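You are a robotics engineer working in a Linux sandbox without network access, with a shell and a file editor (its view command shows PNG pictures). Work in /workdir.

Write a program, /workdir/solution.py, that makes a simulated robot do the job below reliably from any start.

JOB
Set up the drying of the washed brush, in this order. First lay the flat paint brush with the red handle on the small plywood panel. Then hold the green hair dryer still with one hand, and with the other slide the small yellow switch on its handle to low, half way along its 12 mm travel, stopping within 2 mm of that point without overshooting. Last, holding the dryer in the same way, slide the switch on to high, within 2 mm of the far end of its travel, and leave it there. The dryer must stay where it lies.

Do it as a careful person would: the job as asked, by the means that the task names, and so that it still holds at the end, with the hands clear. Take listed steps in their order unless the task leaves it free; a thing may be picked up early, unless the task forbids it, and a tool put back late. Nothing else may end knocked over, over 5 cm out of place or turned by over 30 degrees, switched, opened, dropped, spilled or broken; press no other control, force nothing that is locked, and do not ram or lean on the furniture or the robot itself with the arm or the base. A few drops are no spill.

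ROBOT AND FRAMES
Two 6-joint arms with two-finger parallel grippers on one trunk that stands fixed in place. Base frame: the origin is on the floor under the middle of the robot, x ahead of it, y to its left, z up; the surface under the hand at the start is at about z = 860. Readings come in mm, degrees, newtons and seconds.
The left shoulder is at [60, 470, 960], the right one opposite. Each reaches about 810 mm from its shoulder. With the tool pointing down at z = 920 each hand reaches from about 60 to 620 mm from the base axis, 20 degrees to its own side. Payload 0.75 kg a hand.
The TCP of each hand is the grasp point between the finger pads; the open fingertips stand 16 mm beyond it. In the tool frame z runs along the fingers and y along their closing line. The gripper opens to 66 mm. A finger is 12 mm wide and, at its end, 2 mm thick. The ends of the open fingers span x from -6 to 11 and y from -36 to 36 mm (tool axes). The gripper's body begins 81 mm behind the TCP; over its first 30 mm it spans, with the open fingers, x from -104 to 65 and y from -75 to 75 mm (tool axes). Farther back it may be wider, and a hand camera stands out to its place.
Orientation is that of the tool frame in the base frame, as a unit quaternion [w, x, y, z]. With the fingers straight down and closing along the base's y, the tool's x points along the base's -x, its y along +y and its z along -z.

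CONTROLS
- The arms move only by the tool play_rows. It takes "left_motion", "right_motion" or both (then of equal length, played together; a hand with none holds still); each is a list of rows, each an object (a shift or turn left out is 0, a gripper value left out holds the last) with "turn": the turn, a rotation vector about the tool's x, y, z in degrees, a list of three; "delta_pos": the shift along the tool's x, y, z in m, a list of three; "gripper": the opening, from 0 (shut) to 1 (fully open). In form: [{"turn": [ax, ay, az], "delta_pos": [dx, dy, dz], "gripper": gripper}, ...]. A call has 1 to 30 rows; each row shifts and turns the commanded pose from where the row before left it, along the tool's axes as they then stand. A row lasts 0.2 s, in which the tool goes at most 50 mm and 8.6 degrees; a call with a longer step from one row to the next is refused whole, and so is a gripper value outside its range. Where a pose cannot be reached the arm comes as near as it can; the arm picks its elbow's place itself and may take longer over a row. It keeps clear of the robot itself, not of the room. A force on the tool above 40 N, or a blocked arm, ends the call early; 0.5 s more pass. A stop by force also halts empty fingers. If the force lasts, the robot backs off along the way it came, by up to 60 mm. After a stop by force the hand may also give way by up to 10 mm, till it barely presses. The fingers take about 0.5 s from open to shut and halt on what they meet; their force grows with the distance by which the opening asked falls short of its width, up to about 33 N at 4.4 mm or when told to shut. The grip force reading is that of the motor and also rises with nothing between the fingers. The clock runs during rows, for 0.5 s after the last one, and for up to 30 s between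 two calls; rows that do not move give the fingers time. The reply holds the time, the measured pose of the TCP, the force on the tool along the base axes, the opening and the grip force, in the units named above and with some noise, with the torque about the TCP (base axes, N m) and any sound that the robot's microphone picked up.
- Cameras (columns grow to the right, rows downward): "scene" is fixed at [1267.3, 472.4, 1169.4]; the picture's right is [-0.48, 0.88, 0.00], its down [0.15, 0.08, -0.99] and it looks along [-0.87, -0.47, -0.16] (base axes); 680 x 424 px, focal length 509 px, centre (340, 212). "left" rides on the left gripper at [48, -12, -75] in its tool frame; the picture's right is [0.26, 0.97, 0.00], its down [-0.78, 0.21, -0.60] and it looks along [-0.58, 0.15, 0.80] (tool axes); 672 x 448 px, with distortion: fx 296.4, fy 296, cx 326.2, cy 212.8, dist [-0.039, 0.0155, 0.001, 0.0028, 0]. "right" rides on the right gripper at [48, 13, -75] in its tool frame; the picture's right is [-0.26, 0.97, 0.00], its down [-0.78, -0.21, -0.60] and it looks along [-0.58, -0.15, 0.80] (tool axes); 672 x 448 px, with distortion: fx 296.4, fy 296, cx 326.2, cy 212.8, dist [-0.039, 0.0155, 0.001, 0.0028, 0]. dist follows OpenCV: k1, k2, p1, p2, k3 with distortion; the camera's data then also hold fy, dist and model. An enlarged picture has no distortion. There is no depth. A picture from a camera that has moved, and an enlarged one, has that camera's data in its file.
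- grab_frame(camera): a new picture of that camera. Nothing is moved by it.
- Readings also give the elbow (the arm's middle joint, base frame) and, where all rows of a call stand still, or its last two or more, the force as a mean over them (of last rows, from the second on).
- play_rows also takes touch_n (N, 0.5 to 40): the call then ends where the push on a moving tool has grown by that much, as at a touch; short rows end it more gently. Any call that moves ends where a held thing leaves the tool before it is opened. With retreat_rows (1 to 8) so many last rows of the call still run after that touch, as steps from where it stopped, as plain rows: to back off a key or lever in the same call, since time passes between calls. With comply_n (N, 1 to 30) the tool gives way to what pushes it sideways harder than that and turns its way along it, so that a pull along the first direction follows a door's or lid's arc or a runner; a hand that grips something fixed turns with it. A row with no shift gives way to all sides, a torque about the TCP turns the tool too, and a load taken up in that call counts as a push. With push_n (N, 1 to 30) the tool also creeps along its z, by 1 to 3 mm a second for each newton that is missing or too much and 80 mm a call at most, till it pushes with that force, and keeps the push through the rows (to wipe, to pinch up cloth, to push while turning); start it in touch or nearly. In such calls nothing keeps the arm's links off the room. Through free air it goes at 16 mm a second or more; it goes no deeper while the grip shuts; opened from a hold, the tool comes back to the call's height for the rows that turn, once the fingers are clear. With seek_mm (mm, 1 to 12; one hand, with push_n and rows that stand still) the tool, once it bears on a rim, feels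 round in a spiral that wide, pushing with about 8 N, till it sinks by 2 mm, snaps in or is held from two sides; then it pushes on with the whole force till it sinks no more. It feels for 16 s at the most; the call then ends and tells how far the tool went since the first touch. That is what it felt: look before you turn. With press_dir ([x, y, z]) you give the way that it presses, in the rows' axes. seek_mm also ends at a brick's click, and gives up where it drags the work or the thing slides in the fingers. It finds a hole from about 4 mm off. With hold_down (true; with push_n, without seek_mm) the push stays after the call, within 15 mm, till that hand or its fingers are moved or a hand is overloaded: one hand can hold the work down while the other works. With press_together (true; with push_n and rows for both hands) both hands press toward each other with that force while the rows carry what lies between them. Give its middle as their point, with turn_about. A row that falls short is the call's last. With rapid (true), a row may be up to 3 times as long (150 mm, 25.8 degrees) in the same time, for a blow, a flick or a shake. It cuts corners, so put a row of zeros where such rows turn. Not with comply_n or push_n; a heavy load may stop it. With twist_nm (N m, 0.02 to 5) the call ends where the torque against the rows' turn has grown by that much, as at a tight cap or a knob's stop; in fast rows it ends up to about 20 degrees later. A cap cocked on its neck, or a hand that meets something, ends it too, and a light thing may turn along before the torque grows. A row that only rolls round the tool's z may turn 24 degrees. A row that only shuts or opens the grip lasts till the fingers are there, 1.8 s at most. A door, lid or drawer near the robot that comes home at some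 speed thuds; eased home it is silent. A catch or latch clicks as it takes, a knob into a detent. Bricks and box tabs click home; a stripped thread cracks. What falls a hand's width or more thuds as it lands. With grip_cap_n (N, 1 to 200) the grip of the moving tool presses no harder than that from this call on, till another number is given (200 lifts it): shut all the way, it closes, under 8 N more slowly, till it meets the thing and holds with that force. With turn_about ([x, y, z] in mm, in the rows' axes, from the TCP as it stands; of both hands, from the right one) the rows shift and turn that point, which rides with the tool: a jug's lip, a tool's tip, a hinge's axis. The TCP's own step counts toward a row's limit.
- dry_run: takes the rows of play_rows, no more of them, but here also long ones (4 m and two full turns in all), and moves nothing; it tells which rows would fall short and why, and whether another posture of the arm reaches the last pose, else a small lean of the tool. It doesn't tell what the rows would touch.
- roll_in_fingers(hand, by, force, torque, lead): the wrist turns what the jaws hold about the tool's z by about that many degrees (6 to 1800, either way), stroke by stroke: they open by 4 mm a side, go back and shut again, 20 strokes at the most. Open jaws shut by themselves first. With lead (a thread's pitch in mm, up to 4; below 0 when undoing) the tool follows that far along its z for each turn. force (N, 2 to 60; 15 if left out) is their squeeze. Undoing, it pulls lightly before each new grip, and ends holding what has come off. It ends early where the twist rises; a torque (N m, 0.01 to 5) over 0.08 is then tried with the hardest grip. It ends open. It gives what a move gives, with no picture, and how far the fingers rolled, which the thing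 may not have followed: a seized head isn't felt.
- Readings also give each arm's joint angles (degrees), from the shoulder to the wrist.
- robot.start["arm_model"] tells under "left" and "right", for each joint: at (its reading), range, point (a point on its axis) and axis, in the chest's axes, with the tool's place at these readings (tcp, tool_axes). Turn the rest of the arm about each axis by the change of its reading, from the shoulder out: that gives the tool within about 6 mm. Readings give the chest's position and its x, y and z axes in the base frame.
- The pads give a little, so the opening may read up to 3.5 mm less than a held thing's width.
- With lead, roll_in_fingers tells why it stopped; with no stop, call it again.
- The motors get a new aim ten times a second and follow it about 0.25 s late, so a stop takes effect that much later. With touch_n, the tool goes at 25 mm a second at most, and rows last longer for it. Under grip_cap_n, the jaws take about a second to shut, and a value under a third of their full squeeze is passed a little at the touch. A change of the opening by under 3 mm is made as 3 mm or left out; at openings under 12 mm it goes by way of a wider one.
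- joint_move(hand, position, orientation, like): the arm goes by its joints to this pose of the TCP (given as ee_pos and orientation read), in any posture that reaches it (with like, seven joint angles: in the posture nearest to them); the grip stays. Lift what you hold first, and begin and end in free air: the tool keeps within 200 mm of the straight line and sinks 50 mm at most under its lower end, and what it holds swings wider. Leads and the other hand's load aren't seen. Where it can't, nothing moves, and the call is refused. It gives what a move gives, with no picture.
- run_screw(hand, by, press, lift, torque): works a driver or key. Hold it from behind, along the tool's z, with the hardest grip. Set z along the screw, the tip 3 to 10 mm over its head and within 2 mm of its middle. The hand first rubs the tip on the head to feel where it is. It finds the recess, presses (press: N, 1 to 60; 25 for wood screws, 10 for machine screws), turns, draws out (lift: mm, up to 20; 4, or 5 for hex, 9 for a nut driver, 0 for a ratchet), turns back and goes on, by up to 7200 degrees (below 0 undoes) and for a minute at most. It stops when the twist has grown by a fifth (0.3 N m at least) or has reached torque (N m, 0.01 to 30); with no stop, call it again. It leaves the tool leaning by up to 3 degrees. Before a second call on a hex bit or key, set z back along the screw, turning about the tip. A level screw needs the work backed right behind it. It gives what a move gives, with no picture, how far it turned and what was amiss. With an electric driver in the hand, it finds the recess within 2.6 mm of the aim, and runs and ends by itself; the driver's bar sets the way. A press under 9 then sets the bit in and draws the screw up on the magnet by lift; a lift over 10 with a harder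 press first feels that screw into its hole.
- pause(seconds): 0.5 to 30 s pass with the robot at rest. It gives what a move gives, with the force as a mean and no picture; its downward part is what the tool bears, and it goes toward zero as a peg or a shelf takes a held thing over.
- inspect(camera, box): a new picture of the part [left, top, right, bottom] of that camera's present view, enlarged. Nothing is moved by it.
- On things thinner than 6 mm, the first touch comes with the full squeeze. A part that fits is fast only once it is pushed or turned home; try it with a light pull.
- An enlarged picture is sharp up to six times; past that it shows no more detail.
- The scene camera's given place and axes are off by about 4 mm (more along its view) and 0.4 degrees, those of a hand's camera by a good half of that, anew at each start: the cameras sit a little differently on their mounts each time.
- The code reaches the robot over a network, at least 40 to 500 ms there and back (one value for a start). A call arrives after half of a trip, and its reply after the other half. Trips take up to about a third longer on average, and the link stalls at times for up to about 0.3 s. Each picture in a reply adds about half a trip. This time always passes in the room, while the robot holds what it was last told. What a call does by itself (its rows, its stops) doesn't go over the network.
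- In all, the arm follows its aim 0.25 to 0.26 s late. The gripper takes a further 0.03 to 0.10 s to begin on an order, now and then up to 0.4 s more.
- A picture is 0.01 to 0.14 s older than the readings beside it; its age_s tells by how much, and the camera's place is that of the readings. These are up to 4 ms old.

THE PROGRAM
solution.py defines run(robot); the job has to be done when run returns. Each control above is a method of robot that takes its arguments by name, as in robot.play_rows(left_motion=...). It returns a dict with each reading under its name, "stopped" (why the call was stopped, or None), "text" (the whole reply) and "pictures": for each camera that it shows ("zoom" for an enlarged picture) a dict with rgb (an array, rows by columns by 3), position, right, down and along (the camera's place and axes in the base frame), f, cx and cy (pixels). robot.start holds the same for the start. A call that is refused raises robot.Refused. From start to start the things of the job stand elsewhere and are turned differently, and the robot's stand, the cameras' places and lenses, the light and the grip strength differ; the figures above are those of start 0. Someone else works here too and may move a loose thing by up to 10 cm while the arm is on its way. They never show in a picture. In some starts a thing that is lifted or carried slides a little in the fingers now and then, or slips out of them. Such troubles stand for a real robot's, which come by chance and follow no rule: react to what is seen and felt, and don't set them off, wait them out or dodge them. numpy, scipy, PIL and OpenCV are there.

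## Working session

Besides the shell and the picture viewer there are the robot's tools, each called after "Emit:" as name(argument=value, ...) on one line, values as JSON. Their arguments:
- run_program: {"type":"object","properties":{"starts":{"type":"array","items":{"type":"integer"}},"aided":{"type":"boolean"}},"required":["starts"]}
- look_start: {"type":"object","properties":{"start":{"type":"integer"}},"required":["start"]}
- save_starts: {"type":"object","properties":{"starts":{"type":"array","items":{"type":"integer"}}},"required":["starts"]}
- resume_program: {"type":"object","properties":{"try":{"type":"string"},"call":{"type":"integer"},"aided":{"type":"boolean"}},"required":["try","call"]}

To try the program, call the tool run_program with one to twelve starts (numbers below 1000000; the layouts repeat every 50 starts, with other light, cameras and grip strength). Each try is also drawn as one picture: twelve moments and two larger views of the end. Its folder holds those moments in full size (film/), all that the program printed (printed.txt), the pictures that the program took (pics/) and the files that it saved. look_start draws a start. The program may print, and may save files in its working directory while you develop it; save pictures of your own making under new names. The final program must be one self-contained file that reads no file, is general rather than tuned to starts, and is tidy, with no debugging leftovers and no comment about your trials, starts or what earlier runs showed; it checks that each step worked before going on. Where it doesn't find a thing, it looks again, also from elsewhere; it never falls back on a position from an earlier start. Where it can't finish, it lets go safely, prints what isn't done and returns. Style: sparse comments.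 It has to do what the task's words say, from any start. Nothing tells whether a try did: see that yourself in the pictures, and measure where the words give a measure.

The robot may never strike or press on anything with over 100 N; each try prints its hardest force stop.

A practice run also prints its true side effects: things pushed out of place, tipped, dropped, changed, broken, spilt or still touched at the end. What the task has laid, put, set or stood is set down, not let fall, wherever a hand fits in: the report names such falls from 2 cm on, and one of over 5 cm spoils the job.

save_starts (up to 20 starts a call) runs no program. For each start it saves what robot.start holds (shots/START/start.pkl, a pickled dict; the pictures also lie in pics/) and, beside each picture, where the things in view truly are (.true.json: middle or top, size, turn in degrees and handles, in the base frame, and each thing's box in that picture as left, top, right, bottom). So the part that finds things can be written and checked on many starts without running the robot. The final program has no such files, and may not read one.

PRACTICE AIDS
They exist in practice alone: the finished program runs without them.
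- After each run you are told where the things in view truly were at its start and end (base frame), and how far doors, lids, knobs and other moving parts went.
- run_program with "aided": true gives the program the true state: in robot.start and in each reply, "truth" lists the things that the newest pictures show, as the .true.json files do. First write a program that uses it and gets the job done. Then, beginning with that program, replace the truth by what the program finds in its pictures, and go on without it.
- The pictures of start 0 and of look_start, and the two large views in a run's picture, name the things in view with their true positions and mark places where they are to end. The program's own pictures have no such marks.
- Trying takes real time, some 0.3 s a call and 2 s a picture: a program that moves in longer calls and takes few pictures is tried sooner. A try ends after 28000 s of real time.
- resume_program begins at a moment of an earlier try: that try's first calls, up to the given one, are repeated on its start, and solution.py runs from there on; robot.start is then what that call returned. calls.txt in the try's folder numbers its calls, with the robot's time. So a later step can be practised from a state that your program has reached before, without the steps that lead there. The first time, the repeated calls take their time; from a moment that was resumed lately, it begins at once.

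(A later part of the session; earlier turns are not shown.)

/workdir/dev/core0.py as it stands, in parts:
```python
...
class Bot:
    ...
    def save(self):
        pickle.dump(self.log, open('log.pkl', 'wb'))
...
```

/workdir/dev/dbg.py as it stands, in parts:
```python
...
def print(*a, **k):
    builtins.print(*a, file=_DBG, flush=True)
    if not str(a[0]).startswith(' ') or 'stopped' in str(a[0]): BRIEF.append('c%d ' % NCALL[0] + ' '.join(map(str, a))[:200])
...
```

Emit:
run_program(starts=[400,401,402,403,404,405,406,407,408,409,410,411], aided=true)

```text
start 400: the program ran to its end; ended at 237 s after 159 calls; force stops 0; side effects: none; picture: runs/041_start400/film.png
truly, at the start (base frame, mm): paint brush middle [552.0, -397.0, 868.0], turned -136.0 degrees; plywood painting panel middle [406.0, 245.0, 869.0], turned 85.0 degrees; hair dryer middle [401.0, -119.0, 891.0], turned -140.0 degrees; hair dryer switch middle [358.0, -134.0, 910.0], slid to -0.0 (shut 0.0, open 12.0); spray can cap middle [635.0, 500.0, 1034.0], turned -80.0 degrees; hair dryer impeller middle [399.0, -205.0, 900.0], turned to -0.5 degrees (shut 0.0, open 360.0); black spray can middle [635.0, 500.0, 943.0], turned -80.0 degrees; webbing spray can middle [597.0, 672.0, 929.0], turned -53.0 degrees; spray can cap middle [770.0, 465.0, 1034.0], turned -105.0 degrees; white spray can middle [770.0, 465.0, 943.0], turned -105.0 degrees
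truly, at the end (base frame, mm): paint brush middle [412.0, 235.0, 886.0], turned -97.0 degrees; plywood painting panel middle [412.0, 244.0, 869.0], turned 84.0 degrees; hair dryer middle [401.0, -121.0, 891.0], turned -139.0 degrees; hair dryer switch middle [366.0, -146.0, 912.0], slid to 12.0 (shut 0.0, open 12.0); spray can cap middle [635.0, 500.0, 1034.0], turned -80.0 degrees; hair dryer impeller middle [401.0, -207.0, 900.0], turned to 315445.0 degrees (shut 0.0, open 360.0); black spray can middle [635.0, 500.0, 943.0], turned -80.0 degrees; webbing spray can middle [597.0, 672.0, 929.0], turned -53.0 degrees; spray can cap middle [770.0, 465.0, 1034.0], turned -105.0 degrees
truly, parts that move: hair dryer switch slides from 0 (shut) to 12 (open) mm: -0 at the start, -0 to 12 on the way, 12 at the end; hair dryer impeller turns from 0 (shut) to 360 (open) degrees: -0.5 at the start, -0.5 to 315445 on the way, 315445 at the end; spray nozzle slides from 0 (shut) to 3 (open) mm: -0 at the start, -0 to -0 on the way, -0 at the end
x36/66 | right ferrule | left handle | laid c78 | hold left 38/40 | (3.7) | (5.6) | s=5.6/5.7 | c137 The switch rests at 5.6 mm. | s=11.9/12.0 | c149 The switch rests at 11.9 mm. | c159 Done: the brush lies on the panel and the dryer runs on high.

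start 401: the program ran to its end; ended at 444 s after 265 calls; force stops 0; side effects: none; picture: runs/041_start401/film.png
truly, at the start (base frame, mm): paint brush middle [519.0, -402.0, 868.0], turned -50.0 degrees; plywood painting panel middle [455.0, 216.0, 869.0], turned -165.0 degrees; hair dryer middle [549.0, -189.0, 892.0], turned -90.0 degrees; hair dryer switch middle [534.0, -231.0, 911.0], slid to -0.0 (shut 0.0, open 12.0); hair dryer impeller middle [615.0, -245.0, 900.0], turned to -1.0 degrees (shut 0.0, open 360.0)
truly, at the end (base frame, mm): paint brush middle [449.0, 211.0, 886.0], turned -164.0 degrees; plywood painting panel middle [456.0, 214.0, 869.0], turned -165.0 degrees; hair dryer middle [550.0, -186.0, 891.0], turned -94.0 degrees; hair dryer switch middle [544.0, -228.0, 912.0], slid to 12.0 (shut 0.0, open 12.0); spray can cap middle [685.0, 450.0, 1034.0], turned -80.0 degrees; webbing spray can middle [647.0, 622.0, 929.0], turned -53.0 degrees; black spray can middle [685.0, 450.0, 943.0], turned -80.0 degrees; hair dryer impeller middle [612.0, -247.0, 900.0], turned to 512940.0 degrees (shut 0.0, open 360.0)
truly, parts that move: hair dryer switch slides from 0 (shut) to 12 (open) mm: -0 at the start, -0 to 12 on the way, 12 at the end; hair dryer impeller turns from 0 (shut) to 360 (open) degrees: -1 at the start, -1.4 to 512940 on the way, 512940 at the end
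x-76/50 | right handle | c35    [stopped] 35 stopped in row 5 (right hand): the held thing left the tool; the commanded pose is now the | c35 Brush: the right arm was stopped: stopped in row 5 (right hand): the held thing left the tool; the commanded pose is now the measured one. | x-76/50 | right handle | left ferrule | laid c109 | c121 Switch: the left hand does not get to its place. | c136 Switch: the left hand does not get to its place. | hold left 0/0 | (3.7) | (4.7) | (5.2) | s=5.3/5.2 | c238 The switch rests at 5.3 mm. | s=12.1/12.0 | c253 The switch rests at 12.0 mm. | c265 Done: the brush lies on the panel and the dryer runs on high.

start 402: the program ran to its end; ended at 396 s after 253 calls; force stops 0; side effects: none; picture: runs/041_start402/film.png
truly, at the start (base frame, mm): paint brush middle [502.0, -392.0, 868.0], turned -6.0 degrees; plywood painting panel middle [477.0, 322.0, 869.0], turned -26.0 degrees; hair dryer middle [437.0, -105.0, 888.0], turned -60.0 degrees; hair dryer switch middle [443.0, -147.0, 913.0], slid to -0.0 (shut 0.0, open 12.0)
truly, at the end (base frame, mm): paint brush middle [475.0, 331.0, 886.0], turned 144.0 degrees; plywood painting panel middle [476.0, 321.0, 869.0], turned -26.0 degrees; hair dryer middle [438.0, -106.0, 888.0], turned -60.0 degrees; hair dryer switch middle [454.0, -141.0, 915.0], slid to 12.0 (shut 0.0, open 12.0); black spray can middle [685.0, 500.0, 943.0], turned -80.0 degrees
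truly, parts that move: hair dryer switch slides from 0 (shut) to 12 (open) mm: -0 at the start, -0 to 12 on the way, 12 at the end; hair dryer impeller turns from 0 (shut) to 360 (open) degrees: -0.3 at the start, -0.3 to -0.3 on the way, -0.3 at the end
g2 | g1 | g-1 | x-30/30 | slid | g38 | g33 | x-76/50 | right handle | left ferrule | c113    [stopped] 113 stopped in row 6 (left hand): the held thing left the tool; the commanded pose is now the  | c113 Brush: the left arm was stopped: stopped in row 6 (left hand): the held thing left the tool; the commanded pose is now the measured one. | x36/66 | left ferrule | laid c171 | hold left 54/55 | (5.0) | s=5.1/5.0 | c226 The switch rests at 5.1 mm. | s=12.1/12.0 | c244 The switch rests at 12.1 mm. | c253 Done: the brush lies on the panel and the dryer runs on high.

start 403: the program ran to its end; ended at 353 s after 250 calls; force stops 0; side effects: none; picture: runs/041_start403/film.png
truly, at the start (base frame, mm): paint brush middle [499.0, -448.0, 868.0], turned -24.0 degrees; plywood painting panel middle [427.0, 259.0, 869.0], turned 122.0 degrees; hair dryer middle [427.0, -207.0, 890.0], turned -34.0 degrees; hair dryer switch middle [451.0, -241.0, 915.0], slid to -0.0 (shut 0.0, open 12.0); spray can cap middle [635.0, 450.0, 1034.0], turned -80.0 degrees; spray nozzle middle [597.0, 622.0, 1008.0], slid to -0.0 (shut 0.0, open 3.0); hair dryer impeller middle [509.0, -182.0, 906.0], turned to -1.2 degrees (shut 0.0, open 360.0); black spray can middle [635.0, 450.0, 943.0], turned -80.0 degrees; webbing spray can middle [597.0, 622.0, 929.0], turned -53.0 degrees; spray can cap middle [770.0, 415.0, 1034.0], turned -105.0 degrees; grey painted glass shard middle [421.0, 806.0, 865.0],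 turned -90.0 degrees; white spray can middle [770.0, 415.0, 943.0], turned -105.0 degrees; white painted glass shard middle [478.0, 805.0, 865.0], turned -90.0 degrees; shard tray middle [450.0, 850.0, 877.0], turned -90.0 degrees
truly, at the end (base frame, mm): paint brush middle [429.0, 262.0, 886.0], turned 121.0 degrees; plywood painting panel middle [429.0, 260.0, 869.0], turned 122.0 degrees; hair dryer middle [430.0, -205.0, 889.0], turned -33.0 degrees; hair dryer switch middle [460.0, -229.0, 917.0], slid to 12.0 (shut 0.0, open 12.0); spray can cap middle [635.0, 450.0, 1034.0], turned -80.0 degrees; black spray can middle [635.0, 450.0, 943.0], turned -80.0 degrees; webbing spray can middle [597.0, 622.0, 929.0], turned -53.0 degrees; hair dryer impeller middle [511.0, -180.0, 906.0], turned to 342156.1 degrees (shut 0.0, open 360.0); spray can cap middle [770.0, 415.0, 1034.0], turned -105.0 degrees
truly, parts that move: hair dryer switch slides from 0 (shut) to 12 (open) mm: -0 at the start, -0 to 12 on the way, 12 at the end; spray nozzle slides from 0 (shut) to 3 (open) mm: -0 at the start, -0 to -0 on the way, -0 at the end; hair dryer impeller turns from 0 (shut) to 360 (open) degrees: -1.2 at the start, -1.3 to 342156 on the way, 342156 at the end
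g0 | g2 | g2 | x36/66 | slid | g40 | x-76/50 | right handle | c98    [stopped] 98 stopped in row 4 (right hand): the held thing left the tool; the commanded pose is now the | c98 Brush: the right arm was stopped: stopped in row 4 (right hand): the held thing left the tool; the commanded pose is now the measured one. | x-76/50 | right handle | left ferrule | laid c169 | hold left 54/55 | (4.9) | s=5.0/5.0 | c223 The switch rests at 5.0 mm. | s=12.0/12.0 | c240 The switch rests at 11.9 mm. | c250 Done: the brush lies on the panel and the dryer runs on high.

start 404: the program ran to its end; ended at 304 s after 232 calls; force stops 0; side effects: none; picture: runs/041_start404/film.png
truly, at the start (base frame, mm): paint brush middle [561.0, -303.0, 868.0], turned -126.0 degrees; plywood painting panel middle [435.0, 290.0, 869.0], turned 161.0 degrees; hair dryer middle [441.0, -46.0, 888.0], turned -118.0 degrees; hair dryer switch middle [409.0, -72.0, 913.0], slid to -0.0 (shut 0.0, open 12.0)
truly, at the end (base frame, mm): paint brush middle [431.0, 301.0, 886.0], turned 140.0 degrees; plywood painting panel middle [434.0, 289.0, 869.0], turned 161.0 degrees; hair dryer middle [441.0, -48.0, 888.0], turned -119.0 degrees; hair dryer switch middle [419.0, -80.0, 915.0], slid to 12.0 (shut 0.0, open 12.0); spray can cap middle [770.0, 515.0, 1034.0], turned -105.0 degrees
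truly, parts that move: hair dryer switch slides from 0 (shut) to 12 (open) mm: -0 at the start, -0 to 12 on the way, 12 at the end; hair dryer impeller turns from 0 (shut) to 360 (open) degrees: -1.7 at the start, -1.7 to -1.7 on the way, -1.7 at the end
g-11 | g-10 | x26/66 | slid | g24 | g23 | x-76/50 | right handle | left ferrule | laid c123 | hold left 38/40 | (3.4) | s=0.3/0.0 | (5.5) | s=5.4/5.5 | c202 The switch rests at 5.4 mm. | s=11.8/12.0 | c222 The switch rests at 11.8 mm. | c232 Done: the brush lies on the panel and the dryer runs on high.

start 405: the program ran to its end; ended at 265 s after 172 calls; force stops 0; side effects: none; picture: runs/041_start405/film.png
truly, at the start (base frame, mm): paint brush middle [483.0, -467.0, 868.0], turned 138.0 degrees; plywood painting panel middle [464.0, 196.0, 869.0], turned -80.0 degrees; hair dryer middle [564.0, -240.0, 891.0], turned 91.0 degrees; hair dryer switch middle [578.0, -198.0, 911.0], slid to -0.0 (shut 0.0, open 12.0)
truly, at the end (base frame, mm): paint brush middle [462.0, 207.0, 886.0], turned 102.0 degrees; plywood painting panel middle [463.0, 196.0, 869.0], turned -80.0 degrees; hair dryer middle [565.0, -243.0, 891.0], turned 91.0 degrees; hair dryer switch middle [568.0, -201.0, 912.0], slid to 12.0 (shut 0.0, open 12.0); hair dryer impeller middle [499.0, -188.0, 900.0], turned to 348491.9 degrees (shut 0.0, open 360.0)
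truly, parts that move: hair dryer switch slides from 0 (shut) to 12 (open) mm: -0 at the start, -0 to 12 on the way, 12 at the end; hair dryer impeller turns from 0 (shut) to 360 (open) degrees: -1.5 at the start, -1.5 to 348492 on the way, 348492 at the end
x-76/50 | right handle | left ferrule | laid c78 | hold left 0/0 | (3.9) | (5.8) | s=6.0/6.0 | c151 The switch rests at 6.0 mm. | s=12.0/12.0 | c163 The switch rests at 12.1 mm. | c172 Done: the brush lies on the panel and the dryer runs on high.

start 406: the program ran to its end; ended at 334 s after 192 calls; force stops 0; side effects: none; picture: runs/041_start406/film.png
truly, at the start (base frame, mm): paint brush middle [487.0, -420.0, 868.0], turned -50.0 degrees; plywood painting panel middle [473.0, 315.0, 869.0], turned -146.0 degrees; hair dryer middle [554.0, -86.0, 891.0], turned 90.0 degrees; hair dryer switch middle [570.0, -44.0, 911.0], slid to -0.0 (shut 0.0, open 12.0)
truly, at the end (base frame, mm): paint brush middle [471.0, 315.0, 886.0], turned -146.0 degrees; plywood painting panel middle [473.0, 315.0, 869.0], turned -146.0 degrees; hair dryer middle [555.0, -84.0, 891.0], turned 90.0 degrees; hair dryer switch middle [559.0, -42.0, 912.0], slid to 12.0 (shut 0.0, open 12.0)
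truly, parts that move: hair dryer switch slides from 0 (shut) to 12 (open) mm: -0 at the start, -0 to 12 on the way, 12 at the end; hair dryer impeller turns from 0 (shut) to 360 (open) degrees: -1.6 at the start, -1.6 to 336396 on the way, 336396 at the end
x-76/50 | right handle | left ferrule | laid c86 | hold right 54/56 | (3.7) | (0.8) | s=-0.1/0.0 | (5.3) | s=5.2/5.3 | c168 The switch rests at 5.2 mm. | s=12.0/12.0 | c183 The switch rests at 12.0 mm. | c192 Done: the brush lies on the panel and the dryer runs on high.

start 407: the program ran to its end; ended at 304 s after 202 calls; force stops 0; side effects: none; picture: runs/041_start407/film.png
truly, at the start (base frame, mm): paint brush middle [454.0, -329.0, 868.0], turned 47.0 degrees; plywood painting panel middle [409.0, 250.0, 869.0], turned -118.0 degrees; hair dryer middle [444.0, -83.0, 888.0], turned -19.0 degrees; hair dryer switch middle [475.0, -110.0, 914.0], slid to -0.0 (shut 0.0, open 12.0)
truly, at the end (base frame, mm): paint brush middle [409.0, 259.0, 886.0], turned 66.0 degrees; plywood painting panel middle [407.0, 251.0, 869.0], turned -118.0 degrees; hair dryer middle [445.0, -84.0, 888.0], turned -18.0 degrees; hair dryer switch middle [480.0, -100.0, 915.0], slid to 12.0 (shut 0.0, open 12.0)
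truly, parts that move: hair dryer switch slides from 0 (shut) to 12 (open) mm: -0 at the start, -0 to 12 on the way, 12 at the end; spray nozzle slides from 0 (shut) to 3 (open) mm: -0 at the start, -0 to -0 on the way, -0 at the end
g-25 | x-92/49 | slid | x-76/50 | right handle | left ferrule | laid c122 | hold left 54/55 | (4.0) | (5.3) | s=5.4/5.4 | c178 The switch rests at 5.4 mm. | s=12.0/12.0 | c192 The switch rests at 12.0 mm. | c202 Done: the brush lies on the panel and the dryer runs on high.

start 408: the program ran to its end; ended at 236 s after 155 calls; force stops 0; side effects: none; picture: runs/041_start408/film.png
truly, at the start (base frame, mm): paint brush middle [434.0, -343.0, 868.0], turned -157.0 degrees; plywood painting panel middle [463.0, 327.0, 869.0], turned 106.0 degrees; hair dryer middle [499.0, -23.0, 888.0], turned -22.0 degrees; hair dryer switch middle [529.0, -52.0, 914.0], slid to -0.0 (shut 0.0, open 12.0); hair dryer impeller middle [573.0, 18.0, 906.0], turned to -0.3 degrees (shut 0.0, open 360.0)
truly, at the end (base frame, mm): paint brush middle [466.0, 336.0, 886.0], turned 111.0 degrees; plywood painting panel middle [462.0, 327.0, 869.0], turned 106.0 degrees; hair dryer middle [500.0, -24.0, 888.0], turned -22.0 degrees; hair dryer switch middle [534.0, -42.0, 915.0], slid to 12.0 (shut 0.0, open 12.0)
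truly, parts that move: hair dryer switch slides from 0 (shut) to 12 (open) mm: -0 at the start, -0 to 12 on the way, 12 at the end; hair dryer impeller turns from 0 (shut) to 360 (open) degrees: -0.3 at the start, -0.3 to 293989 on the way, 293989 at the end
g37 | g38 | x-76/50 | right handle | left ferrule | laid c75 | hold left 54/57 | (5.1) | s=5.2/5.0 | c128 The switch rests at 5.2 mm. | s=12.0/12.0 | c146 The switch rests at 12.1 mm. | c155 Done: the brush lies on the panel and the dryer runs on high.

start 409: the program ran to its end; ended at 367 s after 287 calls; force stops 1, the hardest at 40 N; side effects: none; picture: runs/041_start409/film.png
truly, at the start (base frame, mm): paint brush middle [482.0, -402.0, 868.0], turned 95.0 degrees; plywood painting panel middle [478.0, 160.0, 869.0], turned -30.0 degrees; hair dryer middle [517.0, -128.0, 888.0], turned -109.0 degrees; hair dryer switch middle [490.0, -159.0, 913.0], slid to -0.0 (shut 0.0, open 12.0)
truly, at the end (base frame, mm): paint brush middle [481.0, 157.0, 886.0], turned 124.0 degrees; plywood painting panel middle [480.0, 161.0, 869.0], turned -30.0 degrees; hair dryer middle [516.0, -128.0, 888.0], turned -109.0 degrees; hair dryer switch middle [501.0, -163.0, 915.0], slid to 12.0 (shut 0.0, open 12.0)
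truly, parts that move: hair dryer switch slides from 0 (shut) to 12 (open) mm: -0 at the start, -0 to 12 on the way, 12 at the end; hair dryer impeller turns from 0 (shut) to 360 (open) degrees: -0.8 at the start, -0.8 to -0.8 on the way, -0.8 at the end
g-25 | x-92/49 | c37 Brush: the brush is on its edge in the right hand. | g-3 | x-92/49 | c105    [stopped] 105 stopped in row 1 (right hand): the force on the tool passed its limit at 40 N (the reading | slid | g28 | x-76/49 | right handle | left ferrule | laid c183 | hold left 38/40 | (3.7) | (3.4) | s=0.0/0.0 | (4.1) | (6.0) | s=6.0/6.0 | c265 The switch rests at 6.0 mm. | s=11.7/12.0 | c277 The switch rests at 11.8 mm. | c287 Done: the brush lies on the panel and the dryer runs on high.

start 410: the program ran to its end; ended at 236 s after 153 calls; force stops 0; side effects: none; picture: runs/041_start410/film.png
truly, at the start (base frame, mm): paint brush middle [451.0, -420.0, 868.0], turned 34.0 degrees; plywood painting panel middle [491.0, 277.0, 869.0], turned 103.0 degrees; hair dryer middle [560.0, -58.0, 891.0], turned -3.0 degrees; hair dryer switch middle [601.0, -75.0, 911.0], slid to -0.0 (shut 0.0, open 12.0); hair dryer impeller middle [619.0, 5.0, 900.0], turned to -1.4 degrees (shut 0.0, open 360.0)
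truly, at the end (base frame, mm): paint brush middle [493.0, 266.0, 886.0], turned 102.0 degrees; plywood painting panel middle [491.0, 277.0, 869.0], turned 103.0 degrees; hair dryer middle [562.0, -60.0, 891.0], turned -2.0 degrees; hair dryer switch middle [604.0, -65.0, 912.0], slid to 12.0 (shut 0.0, open 12.0)
truly, parts that move: hair dryer switch slides from 0 (shut) to 12 (open) mm: -0 at the start, -0 to 12 on the way, 12 at the end; hair dryer impeller turns from 0 (shut) to 360 (open) degrees: -1.4 at the start, -1.5 to 271740 on the way, 271740 at the end
x-76/50 | right handle | left ferrule | laid c83 | hold left 54/57 | (5.2) | s=5.3/5.1 | c129 The switch rests at 5.3 mm. | s=12.1/12.0 | c144 The switch rests at 12.1 mm. | c153 Done: the brush lies on the panel and the dryer runs on high.

start 411: the program ran to its end; ended at 240 s after 148 calls; force stops 0; side effects: none; picture: runs/041_start411/film.png
truly, at the start (base frame, mm): paint brush middle [423.0, -364.0, 868.0], turned -139.0 degrees; plywood painting panel middle [439.0, 342.0, 869.0], turned 104.0 degrees; hair dryer middle [479.0, 1.0, 891.0], turned 31.0 degrees; hair dryer switch middle [522.0, 10.0, 911.0], slid to -0.0 (shut 0.0, open 12.0)
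truly, at the end (base frame, mm): paint brush middle [439.0, 342.0, 886.0], turned 104.0 degrees; plywood painting panel middle [439.0, 342.0, 869.0], turned 105.0 degrees; hair dryer middle [479.0, 1.0, 891.0], turned 32.0 degrees; hair dryer switch middle [516.0, 20.0, 912.0], slid to 12.0 (shut 0.0, open 12.0)
truly, parts that move: hair dryer switch slides from 0 (shut) to 12 (open) mm: -0 at the start, -0 to 12 on the way, 12 at the end
x-76/50 | right handle | left ferrule | laid c82 | hold left 54/57 | (5.9) | s=5.9/5.8 | c127 The switch rests at 5.9 mm. | s=12.1/12.0 | c139 The switch rests at 11.9 mm. | c148 Done: the brush lies on the panel and the dryer runs on high.
```

```bash
cd /workdir; sed -n 17,72p runs/041_start409/dbg.txt | cut -c1-190; echo; grep -n -E "plan|Switch|settle|lower|hold| go " runs/041_start401/dbg.txt | sed -n 38,70p | cut -c1-200
```

```text
  f007 c14 find brush [ 487.8 -406.7  868. ] 96.7 up [ 0.4 -0.1] err [ 5.8 -4.7 -0.   0.4 -0.   1.7] {'red': (114, 1.0), 'bristle': (59, 0.95)}
  f008 cord gap -25.2 {-92: 126, -76: 105, -60: 87, -44: 72, -30: 58, 26: -3, 36: -13, 46: -18, 70: 0}
  slides [(np.float64(3.4), -92, array([-113.,   41.]), -15), (np.float64(3.4), -76, array([-113.,   41.]), -15), (np.float64(3.4), -60, array([-113.,   41.]), -15)]
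  straddle -92 [ 0.4 -0.  -0.9]
 go c14-15 0.0s right [-17.1  24.4  77.4  23.1  89.1  63.5] miss [-0.5 -3.  -3.4] w 66.0
 settle c15-16 0.0s right miss [-0.7  0.3 -1.7 -0.3  0.6  0.3] lag [1.2 2.7 4.9]
  f009 c17 fit brush [ 484.1 -408.2  868.1] 96.2 up [ 0.7 -0.2] err [ 2.1 -6.2  0.1  0.8 -0.2  1.2] {'red': (132, 1.0)}
 settle c17-19 0.0s right miss [-0.1  0.6 -2.  -0.1  0.1 -0.1] lag [2.1 0.8 3.3]
  f010 c20 fit brush [ 484.1 -409.4  868.2] 96.2 up [ 0.7 -0.3] err [ 2.1 -7.4  0.2  0.7 -0.2  1.2] {'red': (90, 1.0)}
  f011 cord gap 980.1 {-92: 986, -76: 985, -60: 986, -44: 989, -30: 990, 26: 975, 36: 975, 46: 975, 70: 975}
 jaws c21-22 0.0s right (np.float64(48.7),) w 48.9 F 0.0
 settle c22-24 0.0s right miss [-1.1 -0.   0.3  0.1  0.  -0.2] lag [ 2.8 -0.1  2.3]
 lower c24-35 0.0s right True tip [ 496.4 -502.5  861.9] F [9.4, -4.8, 13.3]
 jaws c36-37 0.0s right (0,) w 17.7 F 24.0
Brush: the brush is on its edge in the right hand.
 go c37-38 0.0s right [-12.3  41.8  56.8  17.6 111.3  78.6] miss [ 1.7 -0.3  0.1] w 17.7
 lower c38-58 0.1s right True tip [ 498.1 -499.6  866.1] F [-2.5, -0.4, 11.9]
 jaws c59-60 0.0s right (45.7,) w 41.9 F 0.1
 go c62-63 0.0s right [  0.  -16.5  99.8   0.   96.8  80.3] miss [-3.6  3.   0.8] w 45.5
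 jaws c63-64 0.0s right (66.0,) w 66.0 F 0.0
  f012 c65 find brush [ 484.4 -402.8  866. ] 93.7 up [ 0.3 -0.5] err [-0.6 -4.8 -2.   0.3 -0.5  0.7] {'red': (92, 0.9), 'bristle': (49, 0.96)}
 go c65-66 0.0s right [ 18.8   5.   63.7  -2.5  96.5 129.2] miss [-1.2  3.2 -4.2] w 66.0
  f013 c67 find brush [ 490.  -401.2  869.5] 94.5 up [1.1 0.1] err [ 5.  -3.2  1.5  1.1  0.2  1.5] {'red': (109, 0.98), 'bristle': (61, 0.97)}
  f014 cord gap -3.3 {-92: 123, -76: 102, -60: 82, -44: 64, -30: 50, 26: -3, 36: -3, 46: 1, 70: 11}
  slides [(np.float64(2.2), -92, array([-113.,   41.]), -15), (np.float64(2.2), -76, array([-113.,   41.]), -15), (np.float64(2.2), -60, array([-113.,   41.]), -15)]
  straddle -92 [ 0.4 -0.  -0.9]
 go c67-68 0.0s right [-17.1  23.5  79.1  24.1  87.9  65.3] miss [-0.6 -0.9 -4.8] w 66.0
 settle c68-69 0.0s right miss [-0.9  0.4 -1.4 -0.4  0.2  0.1] lag [1.3 0.4 5.3]
  f015 c70 fit brush [ 486.9 -404.   869. ] 93.9 up [ 1.3 -0.2] err [ 1.9 -6.   1.   1.3 -0.1  0.9] {'red': (137, 1.0)}
 settle c70-72 0.0s right miss [ 0.7 -0.6 -2.3 -0.  -0.2 -0.2] lag [1.8 0.6 5.7]
  f016 c73 fit brush [ 486.2 -404.8  868.6] 94.0 up [ 1.1 -0.3] err [ 1.2 -6.8  0.6  1.2 -0.2  1. ] {'red': (93, 1.0)}
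  f017 cord gap 980.1 {-92: 986, -76: 985, -60: 986, -44: 989, -30: 990, 26: 975, 36: 975, 46: 975, 70: 975}
 jaws c74-75 0.0s right (np.float64(48.7),) w 48.9 F 0.0
 settle c75-76 0.0s right miss [ 0.5  0.6 -0.5 -0.3 -0.1  0.1] lag [1.4 1.4 4. ]
 lower c76-88 0.0s right True tip [ 493.4 -496.6  861.9] F [3.4, -2.1, 13.4]
 jaws c89-90 0.0s right (0,) w 28.9 F 24.0
 lower c92-103 0.0s right True tip [ 439.1 -604.7  861.7] F [0.5, -1.6, 29.0]
   [stopped] 105 stopped in row 1 (right hand): the force on the tool passed its limit at 40 N (the reading
 jaws c104-105 0.0s right (42.9,) w 41.9 F 0.0
 go c107-108 0.0s right [  0.  -16.5  99.8   0.   96.8  57.8] miss [-4.8 -3.4  4.6] w 35.1
 jaws c108-109 0.0s right (66.0,) w 66.0 F 0.0
 slide_clear c67-109 2.0s (None, True)
  f018 c110 find brush [ 450.4 -510.8  864.1] 80.8 up [-0. -0.] err [-3.6 -3.8 -3.9 -0.  -0.   1.8] {'red': (90, 0.86), 'bristle': (39, 0.74)}
 go c110-111 0.0s right [  4.4  -1.1  71.1   0.  110.1  40.4] miss [ 0.8 -3.8 -0.3] w 66.0
  f019 c112 find brush [ 456.3 -507.9  867.6] 80.5 up [0.2 0.4] err [ 2.3 -0.9 -0.4  0.2  0.4  1.5] {'red': (107, 0.98), 'bristle': (54, 0.86)}
  f020 cord gap 27.7 {-92: 327, -76: 303, -60: 279, -44: 255, -30: 234, 26: 150, 36: 135, 46: 120, 70: 84}
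  straddle -76 [ 0.4 -0.  -0.9]
 go c112-113 0.0s right [-31.2  16.3  89.9  23.2  84.5  64. ] miss [-4.4 -2.9 -7. ] w 66.0
 settle c113-114 0.0s right miss [-0.2  0.6 -1.6  0.4  0.5  0.5] lag [3.8 1.7 7.1]
  f021 c115 fit brush [ 455.2 -512.3  868.1] 80.3 up [ 0.4 -0.2] err [ 1.2 -5.3  0.1  0.4 -0.3  1.3] {'red': (156, 1.0)}
 settle c115-118 0.0s right miss [-1.2  0.1  0.5 -0.   0.2 -0.1] lag [ 3.8 -2.7  7.8]
  f022 c119 fit brush [ 454.3 -513.1  867.1] 80.3 up [ 0.1 -0.4] err [ 0.3 -6.1 -0.9  0.  -0.4  1.3] {'red': (144, 1.0)}
  f023 cord gap 980.1 {-92: 986, -76: 985, -60: 986, -44: 989, -30: 990, 26: 975, 36: 975, 46: 975, 70: 975}
 jaws c120-121 0.0s right (np.float64(50.30927835051546),) w 49.9 F 0.1
 settle c121-122 0.0s right miss [ 0.5 -0.1  0.7 -0.5 -0.3 -0.2] lag [ 3.5 -1.6  5.2]
 lower c122-133 0.0s right True tip [ 442.1 -587.7  862. ] F [0.3, -3.7, 13.5]

88: go c124-125 0.0s left [  0.  -16.5  99.8  -0.   96.7 -95.1] miss [-229.8  478.9  100.7] w 66.1
91: go c127-128 0.0s left [  0.  -16.5  99.8  -0.   96.7 -75.4] miss [-228.9  475.8  102. ] w 66.1
92: go c128-129 0.0s right [ 31.7   9.3  76.2  -1.2  64.5 152.4] miss [ 2.2  1.1 -1.2] w 66.1
95: go c130-131 0.0s right [  0.  -16.5  99.8  -0.   96.7 152.4] miss [-3.7 -2.3  0.2] w 66.1
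96: go c131-132 0.1s left [ -55.    30.3   68.5    3.7   21.2 -154.2] miss [  12.7  135.1 -105.5] w 66.1
100: plan c126-133 2.0s holder left w 0 cost 10.2 at [  9. -83.  16.] z [-0.6  0.6 -0.5] push 2.9 x [-0.8 -0.4  0.4] z [-0.4 -0.2 -0.9]
101: go c133-134 0.0s left [-36.2  43.7  55.6 -53.   39.1  65.5] miss [ 121.9  196.3 -170.1] w 66.1
103:Switch: the left hand does not get to its place.
105: go c137-139 0.1s left [  0.  -16.5  99.8  -0.   96.7  56.2] miss [ 4.1 -0.  26.6] w 66.1
108: go c141-142 0.0s right [ 31.6   9.4  76.1  -1.2  64.5 152.4] miss [ 3.8  2.5 -1.5] w 66.1
111: go c143-144 0.0s right [  0.  -16.5  99.8  -0.   96.7 152.6] miss [-2.   0.8  2.3] w 66.1
112: go c144-145 0.0s left [-47.7  37.3  51.5  -5.7  46.5  98. ] miss [-0.9 -4.6 -0.9] w 66.1
115: plan c140-146 2.5s holder left w 0 cost 18.3 at [-128.1   61.6   15. ] z [ 0.7  0.6 -0.4] push 0.0 x [1. 0. 0.] z [ 0. -0. -1.]
116: go c146-147 0.0s left [-47.2  43.5  64.3 -12.1  -1.8 102. ] miss [ 0.3 -0.7 -4.7] w 66.1
118: settle c148-150 0.0s left miss [ 2.4 -1.6 -0.2  0.3 -0.3  0.5] lag [-0.8  0.8 -0.2]
121: settle c152-153 0.0s left miss [ 1.  -0.9  1.4  0.1 -0.4  0.1] lag [-0.5  1.1 -1. ]
122: lower c153-184 0.1s left True tip [ 606.8 -119.9  915. ] F [-5.8, 19.1, 14.4]
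123: take_hold c146-184 0.9s None
125: go c185-187 0.1s right [ 29.   31.9  51.1  -4.7  90.6 -61. ] miss [ 2.4  3.4 -0.8] w 44.1
128: settle c189-191 0.0s right miss [ 0.4  1.1 -2.  -0.3 -0.2 -0.4] lag [-2.9 -1.9  2.7]
130: settle c192-194 0.0s right miss [-1.4 -0.8 -1.2 -0.2  0.   0.3] lag [0.4 1.6 6.4]
132: settle c195-208 0.0s right miss [ 0.3 -1.1 -1.1 -0.1 -0.1 -0.3] lag [-1.4  3.  -0.2]
134: settle c209-212 0.0s right miss [-0.3  0.4  0.4  0.1  0.1  0.1] lag [-0.8 -0.3 -4.5]
180: go c255-259 0.2s right [  0.  -16.5  99.8  -0.   96.7 -61.1] miss [-5.5  6.4 36.4] w 40.3
182: go c262-264 0.1s left [  0.  -16.5  99.8  -0.   96.7  44. ] miss [ 9.6 -3.3 20.5] w 0.0
```

View /workdir/runs/041_start409/film.png

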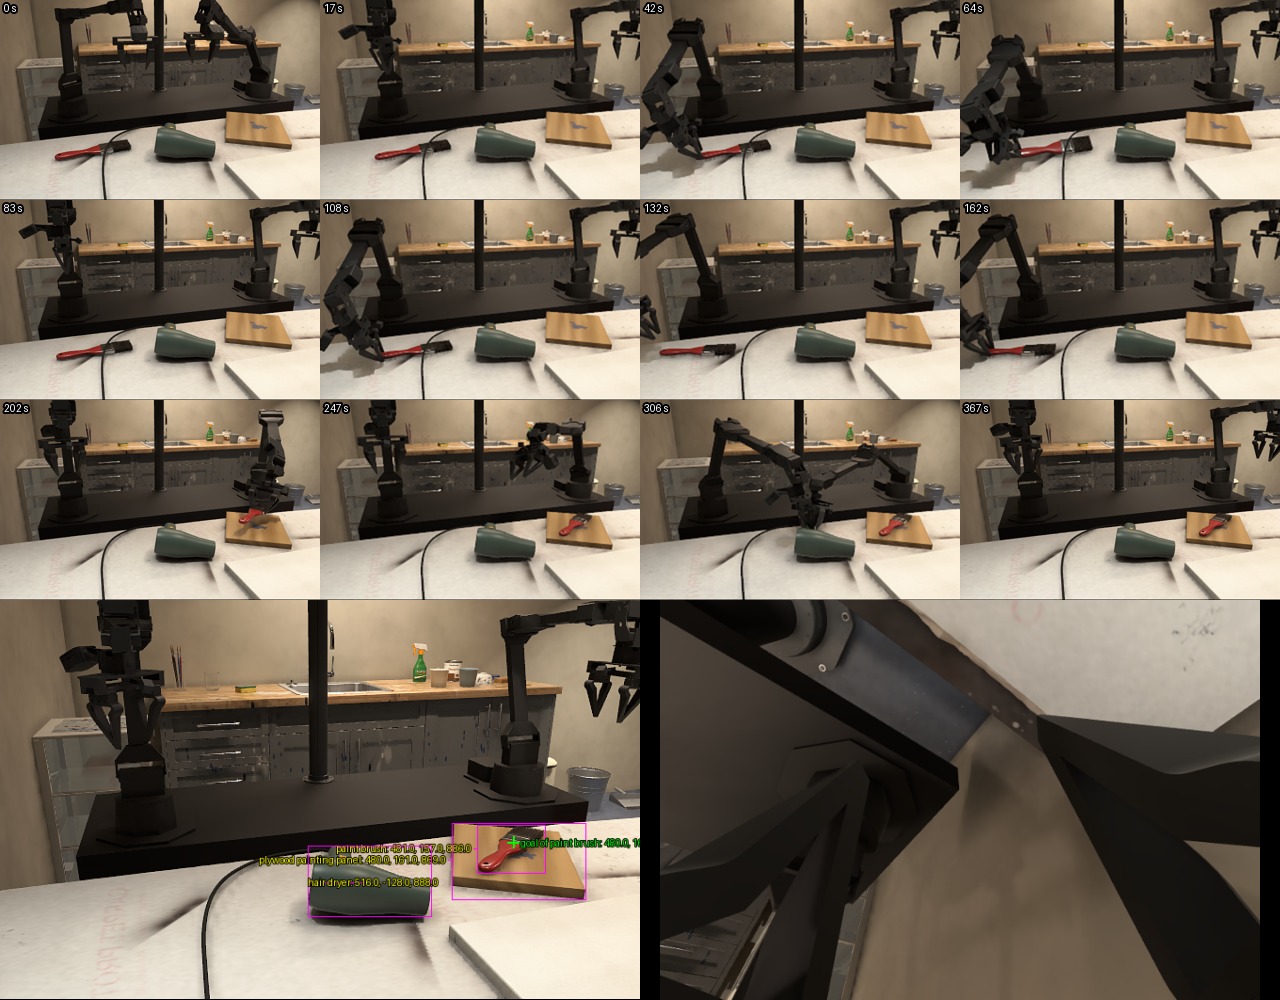

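```bash
cd /workdir; ls runs/041_start409/film; python3 - <<'E'
from PIL import Image
import glob
f=sorted(glob.glob('runs/041_start409/film/*'))
ims=[Image.open(x).convert('RGB') for x in f[2:4]]
print([i.size for i in ims])
out=Image.new('RGB',(1400,560))
for k,i in enumerate(ims):
    w,h=i.size; out.paste(i.crop((0,int(h*.52),int(w*.5),int(h*.52)+int(w*.5*.8*.75))).resize((700,420),Image.LANCZOS),(700*k,0))
out.crop((0,0,1400,420)).save('/tmp/m.png')
E
sed -n 74,104p runs/041_start401/dbg.txt | cut -c1-200; grep -n "" runs/041_start401/calls.txt | sed -n 116,140p | cut -c1-120
```

```text
00_0s.png
01_17s.png
02_42s.png
03_64s.png
04_83s.png
05_108s.png
06_132s.png
07_162s.png
08_202s.png
09_247s.png
10_306s.png
11_367s.png
[(640, 400), (640, 400)]
  f024 c110 find dryer [ 533.  -232.8  908.3] -89.2 up [0.3 7.1] err [-0.9 -2.2  2.2 -0.3  0.6  0.8] {'yellow': (13, 0.81), 'plate': (10, 0.56), 'green': (135, 0.8)}
 go c110-111 0.0s left [  0.  -16.5  99.8  -0.   96.7 158.2] miss [-0.7 -0.4  8.1] w 66.1
 go c111-112 0.0s right [ 31.8   9.3  76.2  -1.2  64.5 152.4] miss [ 2.5  0.8 -1.4] w 66.1
  f025 c113 find dryer [ 534.1 -234.1  906.1] -90.0 up [1.5 8. ] err [ 0.1 -3.5 -0.  -1.5 -0.3  0. ] {'yellow': (26, 1.0), 'plate': (55, 0.93), 'green': (150, 0.99)}
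 learn c113-113 0.0s True right dryer L [ 0.7 -0.1 -0.1 -2.6 -0.3 -0.1] R [-0.5 -0.3 -0.   1.1  0.7  0.1] up [1.7 7.9] err [ 0.1 -3.8  0.7 -1.7 -0.2  0. ] lens [ 45.8  12.8 -74.1] True
 go c113-114 0.0s right [  0.  -16.5  99.8  -0.   96.7 152. ] miss [-3.6  1.5  0.9] w 66.1
 go c114-115 0.0s left [-47.9  44.9  33.9  -4.8  56.5 126.7] miss [-1.9 -5.  -2.1] w 66.1
  f026 c116 find dryer [ 535.3 -235.5  907. ] -89.5 up [-0.2  8. ] err [ 1.3 -4.9  0.9  0.2 -0.4  0.5] {'yellow': (22, 1.0), 'plate': (26, 0.62), 'green': (144, 0.92)}
 learn c116-116 0.0s True left dryer L [ 1.  -0.2 -0.1 -3.  -0.2  0.3] R [-1.  -0.4  0.1  1.7  0.3 -0.2] up [0.5 7.9] err [ 1.7 -3.5  1.  -0.5 -0.3  0.1] lens [ 48.3 -11.5 -73.7] True
 plan c109-116 2.0s holder left w 0 cost 18.3 at [-133.5   67.2   15.1] z [ 0.7  0.6 -0.4] push 0.0 x [1. 0. 0.] z [ 0. -0. -1.]
 go c116-117 0.0s left [ -46.4   43.3   64.3   13.9   -1.6 -103.8] miss [-2.5 -1.5 11.4] w 66.1
  f027 c118 fit dryer [ 534.4 -233.2  909.8] -90.0 up [0.3 8.4] err [ 0.4 -2.6  3.7 -0.3 -0.7  0. ] {'green': (89, 0.98)}
Switch: the left hand does not get to its place.
 jaws c121-122 0.0s right (66.0,) w 66.1 F 0.1
 go c124-125 0.0s left [  0.  -16.5  99.8  -0.   96.7 -95.1] miss [-229.8  478.9  100.7] w 66.1
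 jaws c125-126 0.0s left (66.0,) w 66.1 F 0.0
  f028 c127 find dryer [ 533.  -233.2  908.4] -89.5 up [0.1 7.2] err [-1.  -2.6  2.3 -0.1  0.5  0.5] {'yellow': (14, 0.88), 'plate': (10, 0.56), 'green': (126, 0.75)}
 go c127-128 0.0s left [  0.  -16.5  99.8  -0.   96.7 -75.4] miss [-228.9  475.8  102. ] w 66.1
 go c128-129 0.0s right [ 31.7   9.3  76.2  -1.2  64.5 152.4] miss [ 2.2  1.1 -1.2] w 66.1
  f029 c130 find dryer [ 535.8 -233.8  907.3] -90.1 up [0.9 7.9] err [ 1.8 -3.2  1.2 -0.9 -0.3 -0.1] {'yellow': (26, 1.0), 'plate': (54, 0.92), 'green': (148, 0.99)}
 learn c130-130 0.0s True right dryer L [ 0.9 -0.1 -0.1 -3.  -0.3  0.3] R [-1.  -0.3  0.1  1.6  0.4 -0.2] up [1.1 7.9] err [ 1.6 -3.8  0.9 -1.1 -0.2 -0. ] lens [ 45.8  12.8 -74.1] True
 go c130-131 0.0s right [  0.  -16.5  99.8  -0.   96.7 152.4] miss [-3.7 -2.3  0.2] w 66.1
 go c131-132 0.1s left [ -55.    30.3   68.5    3.7   21.2 -154.2] miss [  12.7  135.1 -105.5] w 66.1
  f030 c133 find dryer [ 547.3 -147.7  905.9] 157.8 up [4.8 7.7] err [  13.4   82.9   -0.2   -3.2    4.7 -112.1] {'green': (30, 0.88)}
 learn c133-133 0.0s False left dryer L [ 0.9 -0.1 -0.1 -3.  -0.3  0.3] R [-1.  -0.3  0.1  1.6  0.4 -0.2] up [1.1 7.9] err [ 1.6 -3.8  0.9 -1.1 -0.2 -0. ] lens [ 48.3 -11.5 -73.7] True
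 learn c133-133 0.0s True left dryer L [ 0.9 -0.1 -0.2 -3.  -0.2  0.3] R [-1.  -0.3  0.1  1.6  0.4 -0.2] up [4.7 7.9] err [  13.4   82.2    0.9   -3.3    4.5 -112.2] lens [ 48.3 -11.5 -73.7] True
 plan c126-133 2.0s holder left w 0 cost 10.2 at [  9. -83.  16.] z [-0.6  0.6 -0.5] push 2.9 x [-0.8 -0.4  0.4] z [-0.4 -0.2 -0.9]
 go c133-134 0.0s left [-36.2  43.7  55.6 -53.   39.1  65.5] miss [ 121.9  196.3 -170.1] w 66.1
  f031 c135 fit dryer [ 546.8 -153.   908.9] 160.5 up [5.1 7.8] err [  12.8   77.6    2.8   -3.6    4.8 -109.5] {'green': (22, 0.79)}
Switch: the left hand does not get to its place.
 jaws c136-137 0.0s right (66.0,) w 66.1 F 0.1
116:116 201.0 s grab_frame
117:117 209.1 s play_rows
118:118 209.4 s grab_frame
119:119 211.4 s play_rows
120:120 212.6 s play_rows
121:121 213.6 s play_rows
122:122 215.3 s play_rows
123:123 216.4 s play_rows
124:124 218.2 s play_rows
125:125 219.7 s play_rows
126:126 221.3 s play_rows
127:127 221.7 s grab_frame
128:128 223.9 s play_rows
129:129 227.3 s play_rows
130:130 227.7 s grab_frame
131:131 231.9 s play_rows
132:132 236.9 s play_rows
133:133 237.2 s grab_frame
134:134 239.2 s play_rows
135:135 239.7 s grab_frame
136:136 241.1 s play_rows
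137:137 242.8 s play_rows
138:138 249.9 s play_rows
139:139 252.4 s play_rows
140:140 253.9 s play_rows
```

View /tmp/m.png

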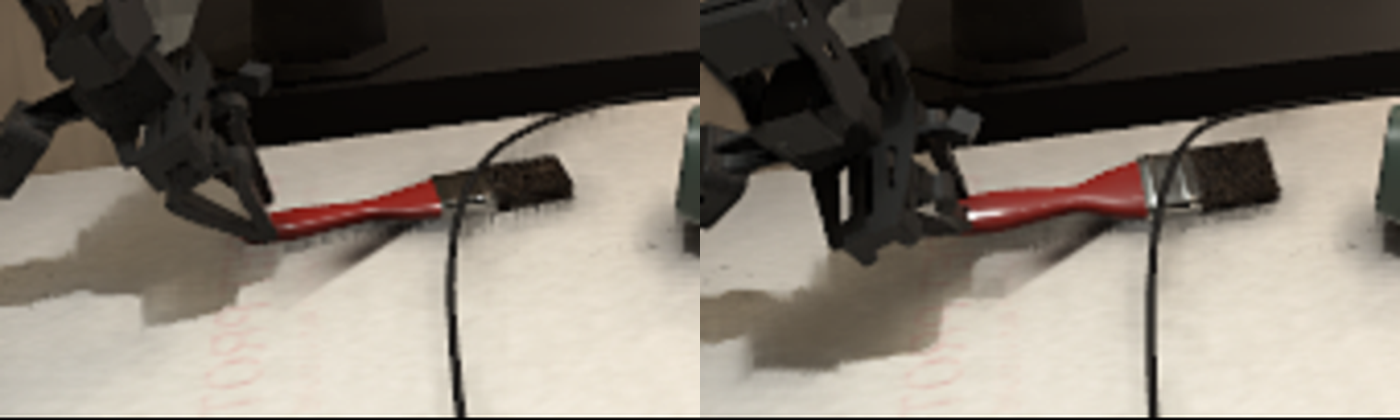

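```bash
cd /workdir; ls; wc -l src/*.py; cat build.sh; cat src/a_base.py
```

```text
__pycache__
build.sh
dev
pics
runs
shots
solution.py
src
src_v1
src_v2
src_v3
src_v4
src_v5
src_v6
src_v7
src_v8
src_v9
start0
   91 src/a_base.py
   89 src/b_shapes.py
  309 src/c_vision.py
  256 src/d_arm.py
  185 src/e_room.py
  290 src/f_brush.py
  295 src/g_switch.py
   16 src/h_main.py
 1531 total
#!/bin/bash
# usage: build.sh main.py [nodbg]
cd /workdir
cat src/a_base.py src/b_shapes.py src/c_vision.py src/d_arm.py src/e_room.py src/f_brush.py $(ls src/g_*.py 2>/dev/null) $1 > solution.py
[ -z "$2" ] && cat dev/dbg.py >> solution.py
python3 -m py_compile solution.py && wc -l solution.py
"""Lay the brush on the panel, then hold the hair dryer and slide its switch to low and on to high."""
import contextlib
import itertools
import math

import cv2
import numpy as np
from scipy.spatial.transform import Rotation

TABLE = 860.0
X, Y, Z = np.eye(3)


class Failed(Exception):
    """A step didn't work; it may be tried again."""


def attempt(step, times=3):
    for left in reversed(range(times)):
        try:
            return step()
        except Failed:
            if not left:
                raise


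# ---------------------------------------------------------------- geometry

def unit(v):
    return np.asarray(v, float) / np.linalg.norm(v)


def rot(axis, degrees):
    x, y, z = axis
    k = np.array([[0, -z, y], [z, 0, -x], [-y, x, 0]])
    a = math.radians(degrees)
    return np.eye(3) + math.sin(a) * k + (1 - math.cos(a)) * k @ k


def from_vector(degrees):
    size = np.linalg.norm(degrees)
    return rot(np.asarray(degrees) / size, size) if size > 1e-9 else np.eye(3)


def to_vector(R):
    return Rotation.from_matrix(R).as_rotvec(degrees=True)


def heading(v):
    return math.degrees(math.atan2(v[1], v[0]))


def wrap(degrees):
    return (degrees + 180) % 360 - 180


class Pose:
    def __init__(self, p=(0, 0, 0), R=np.eye(3)):
        self.p, self.R = np.array(p, float), R

    def __matmul__(self, other):
        return Pose(self(other.p), self.R @ other.R)

    def __call__(self, points):
        return np.asarray(points) @ self.R.T + self.p

    @property
    def inv(self):
        return Pose(-self.p @ self.R, self.R.T)

    @property
    def yaw(self):
        return heading(self.R[:, 0])

    def shifted(self, by):
        return Pose(self.p + by, self.R)

    def back(self, mm):
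        return self.shifted(-mm * self.R[:, 2])

    def twist(self, other):
        """The shift and the turn, along the base axes, that lead to the other pose."""
        return np.r_[other.p - self.p, to_vector(other.R @ self.R.T)]

    def twisted(self, by):
        return Pose(self.p + by[:3], from_vector(by[3:]) @ self.R)

    def gap(self, other):
        return np.linalg.norm(self.p - other.p), np.linalg.norm(to_vector(self.R.T @ other.R))
```

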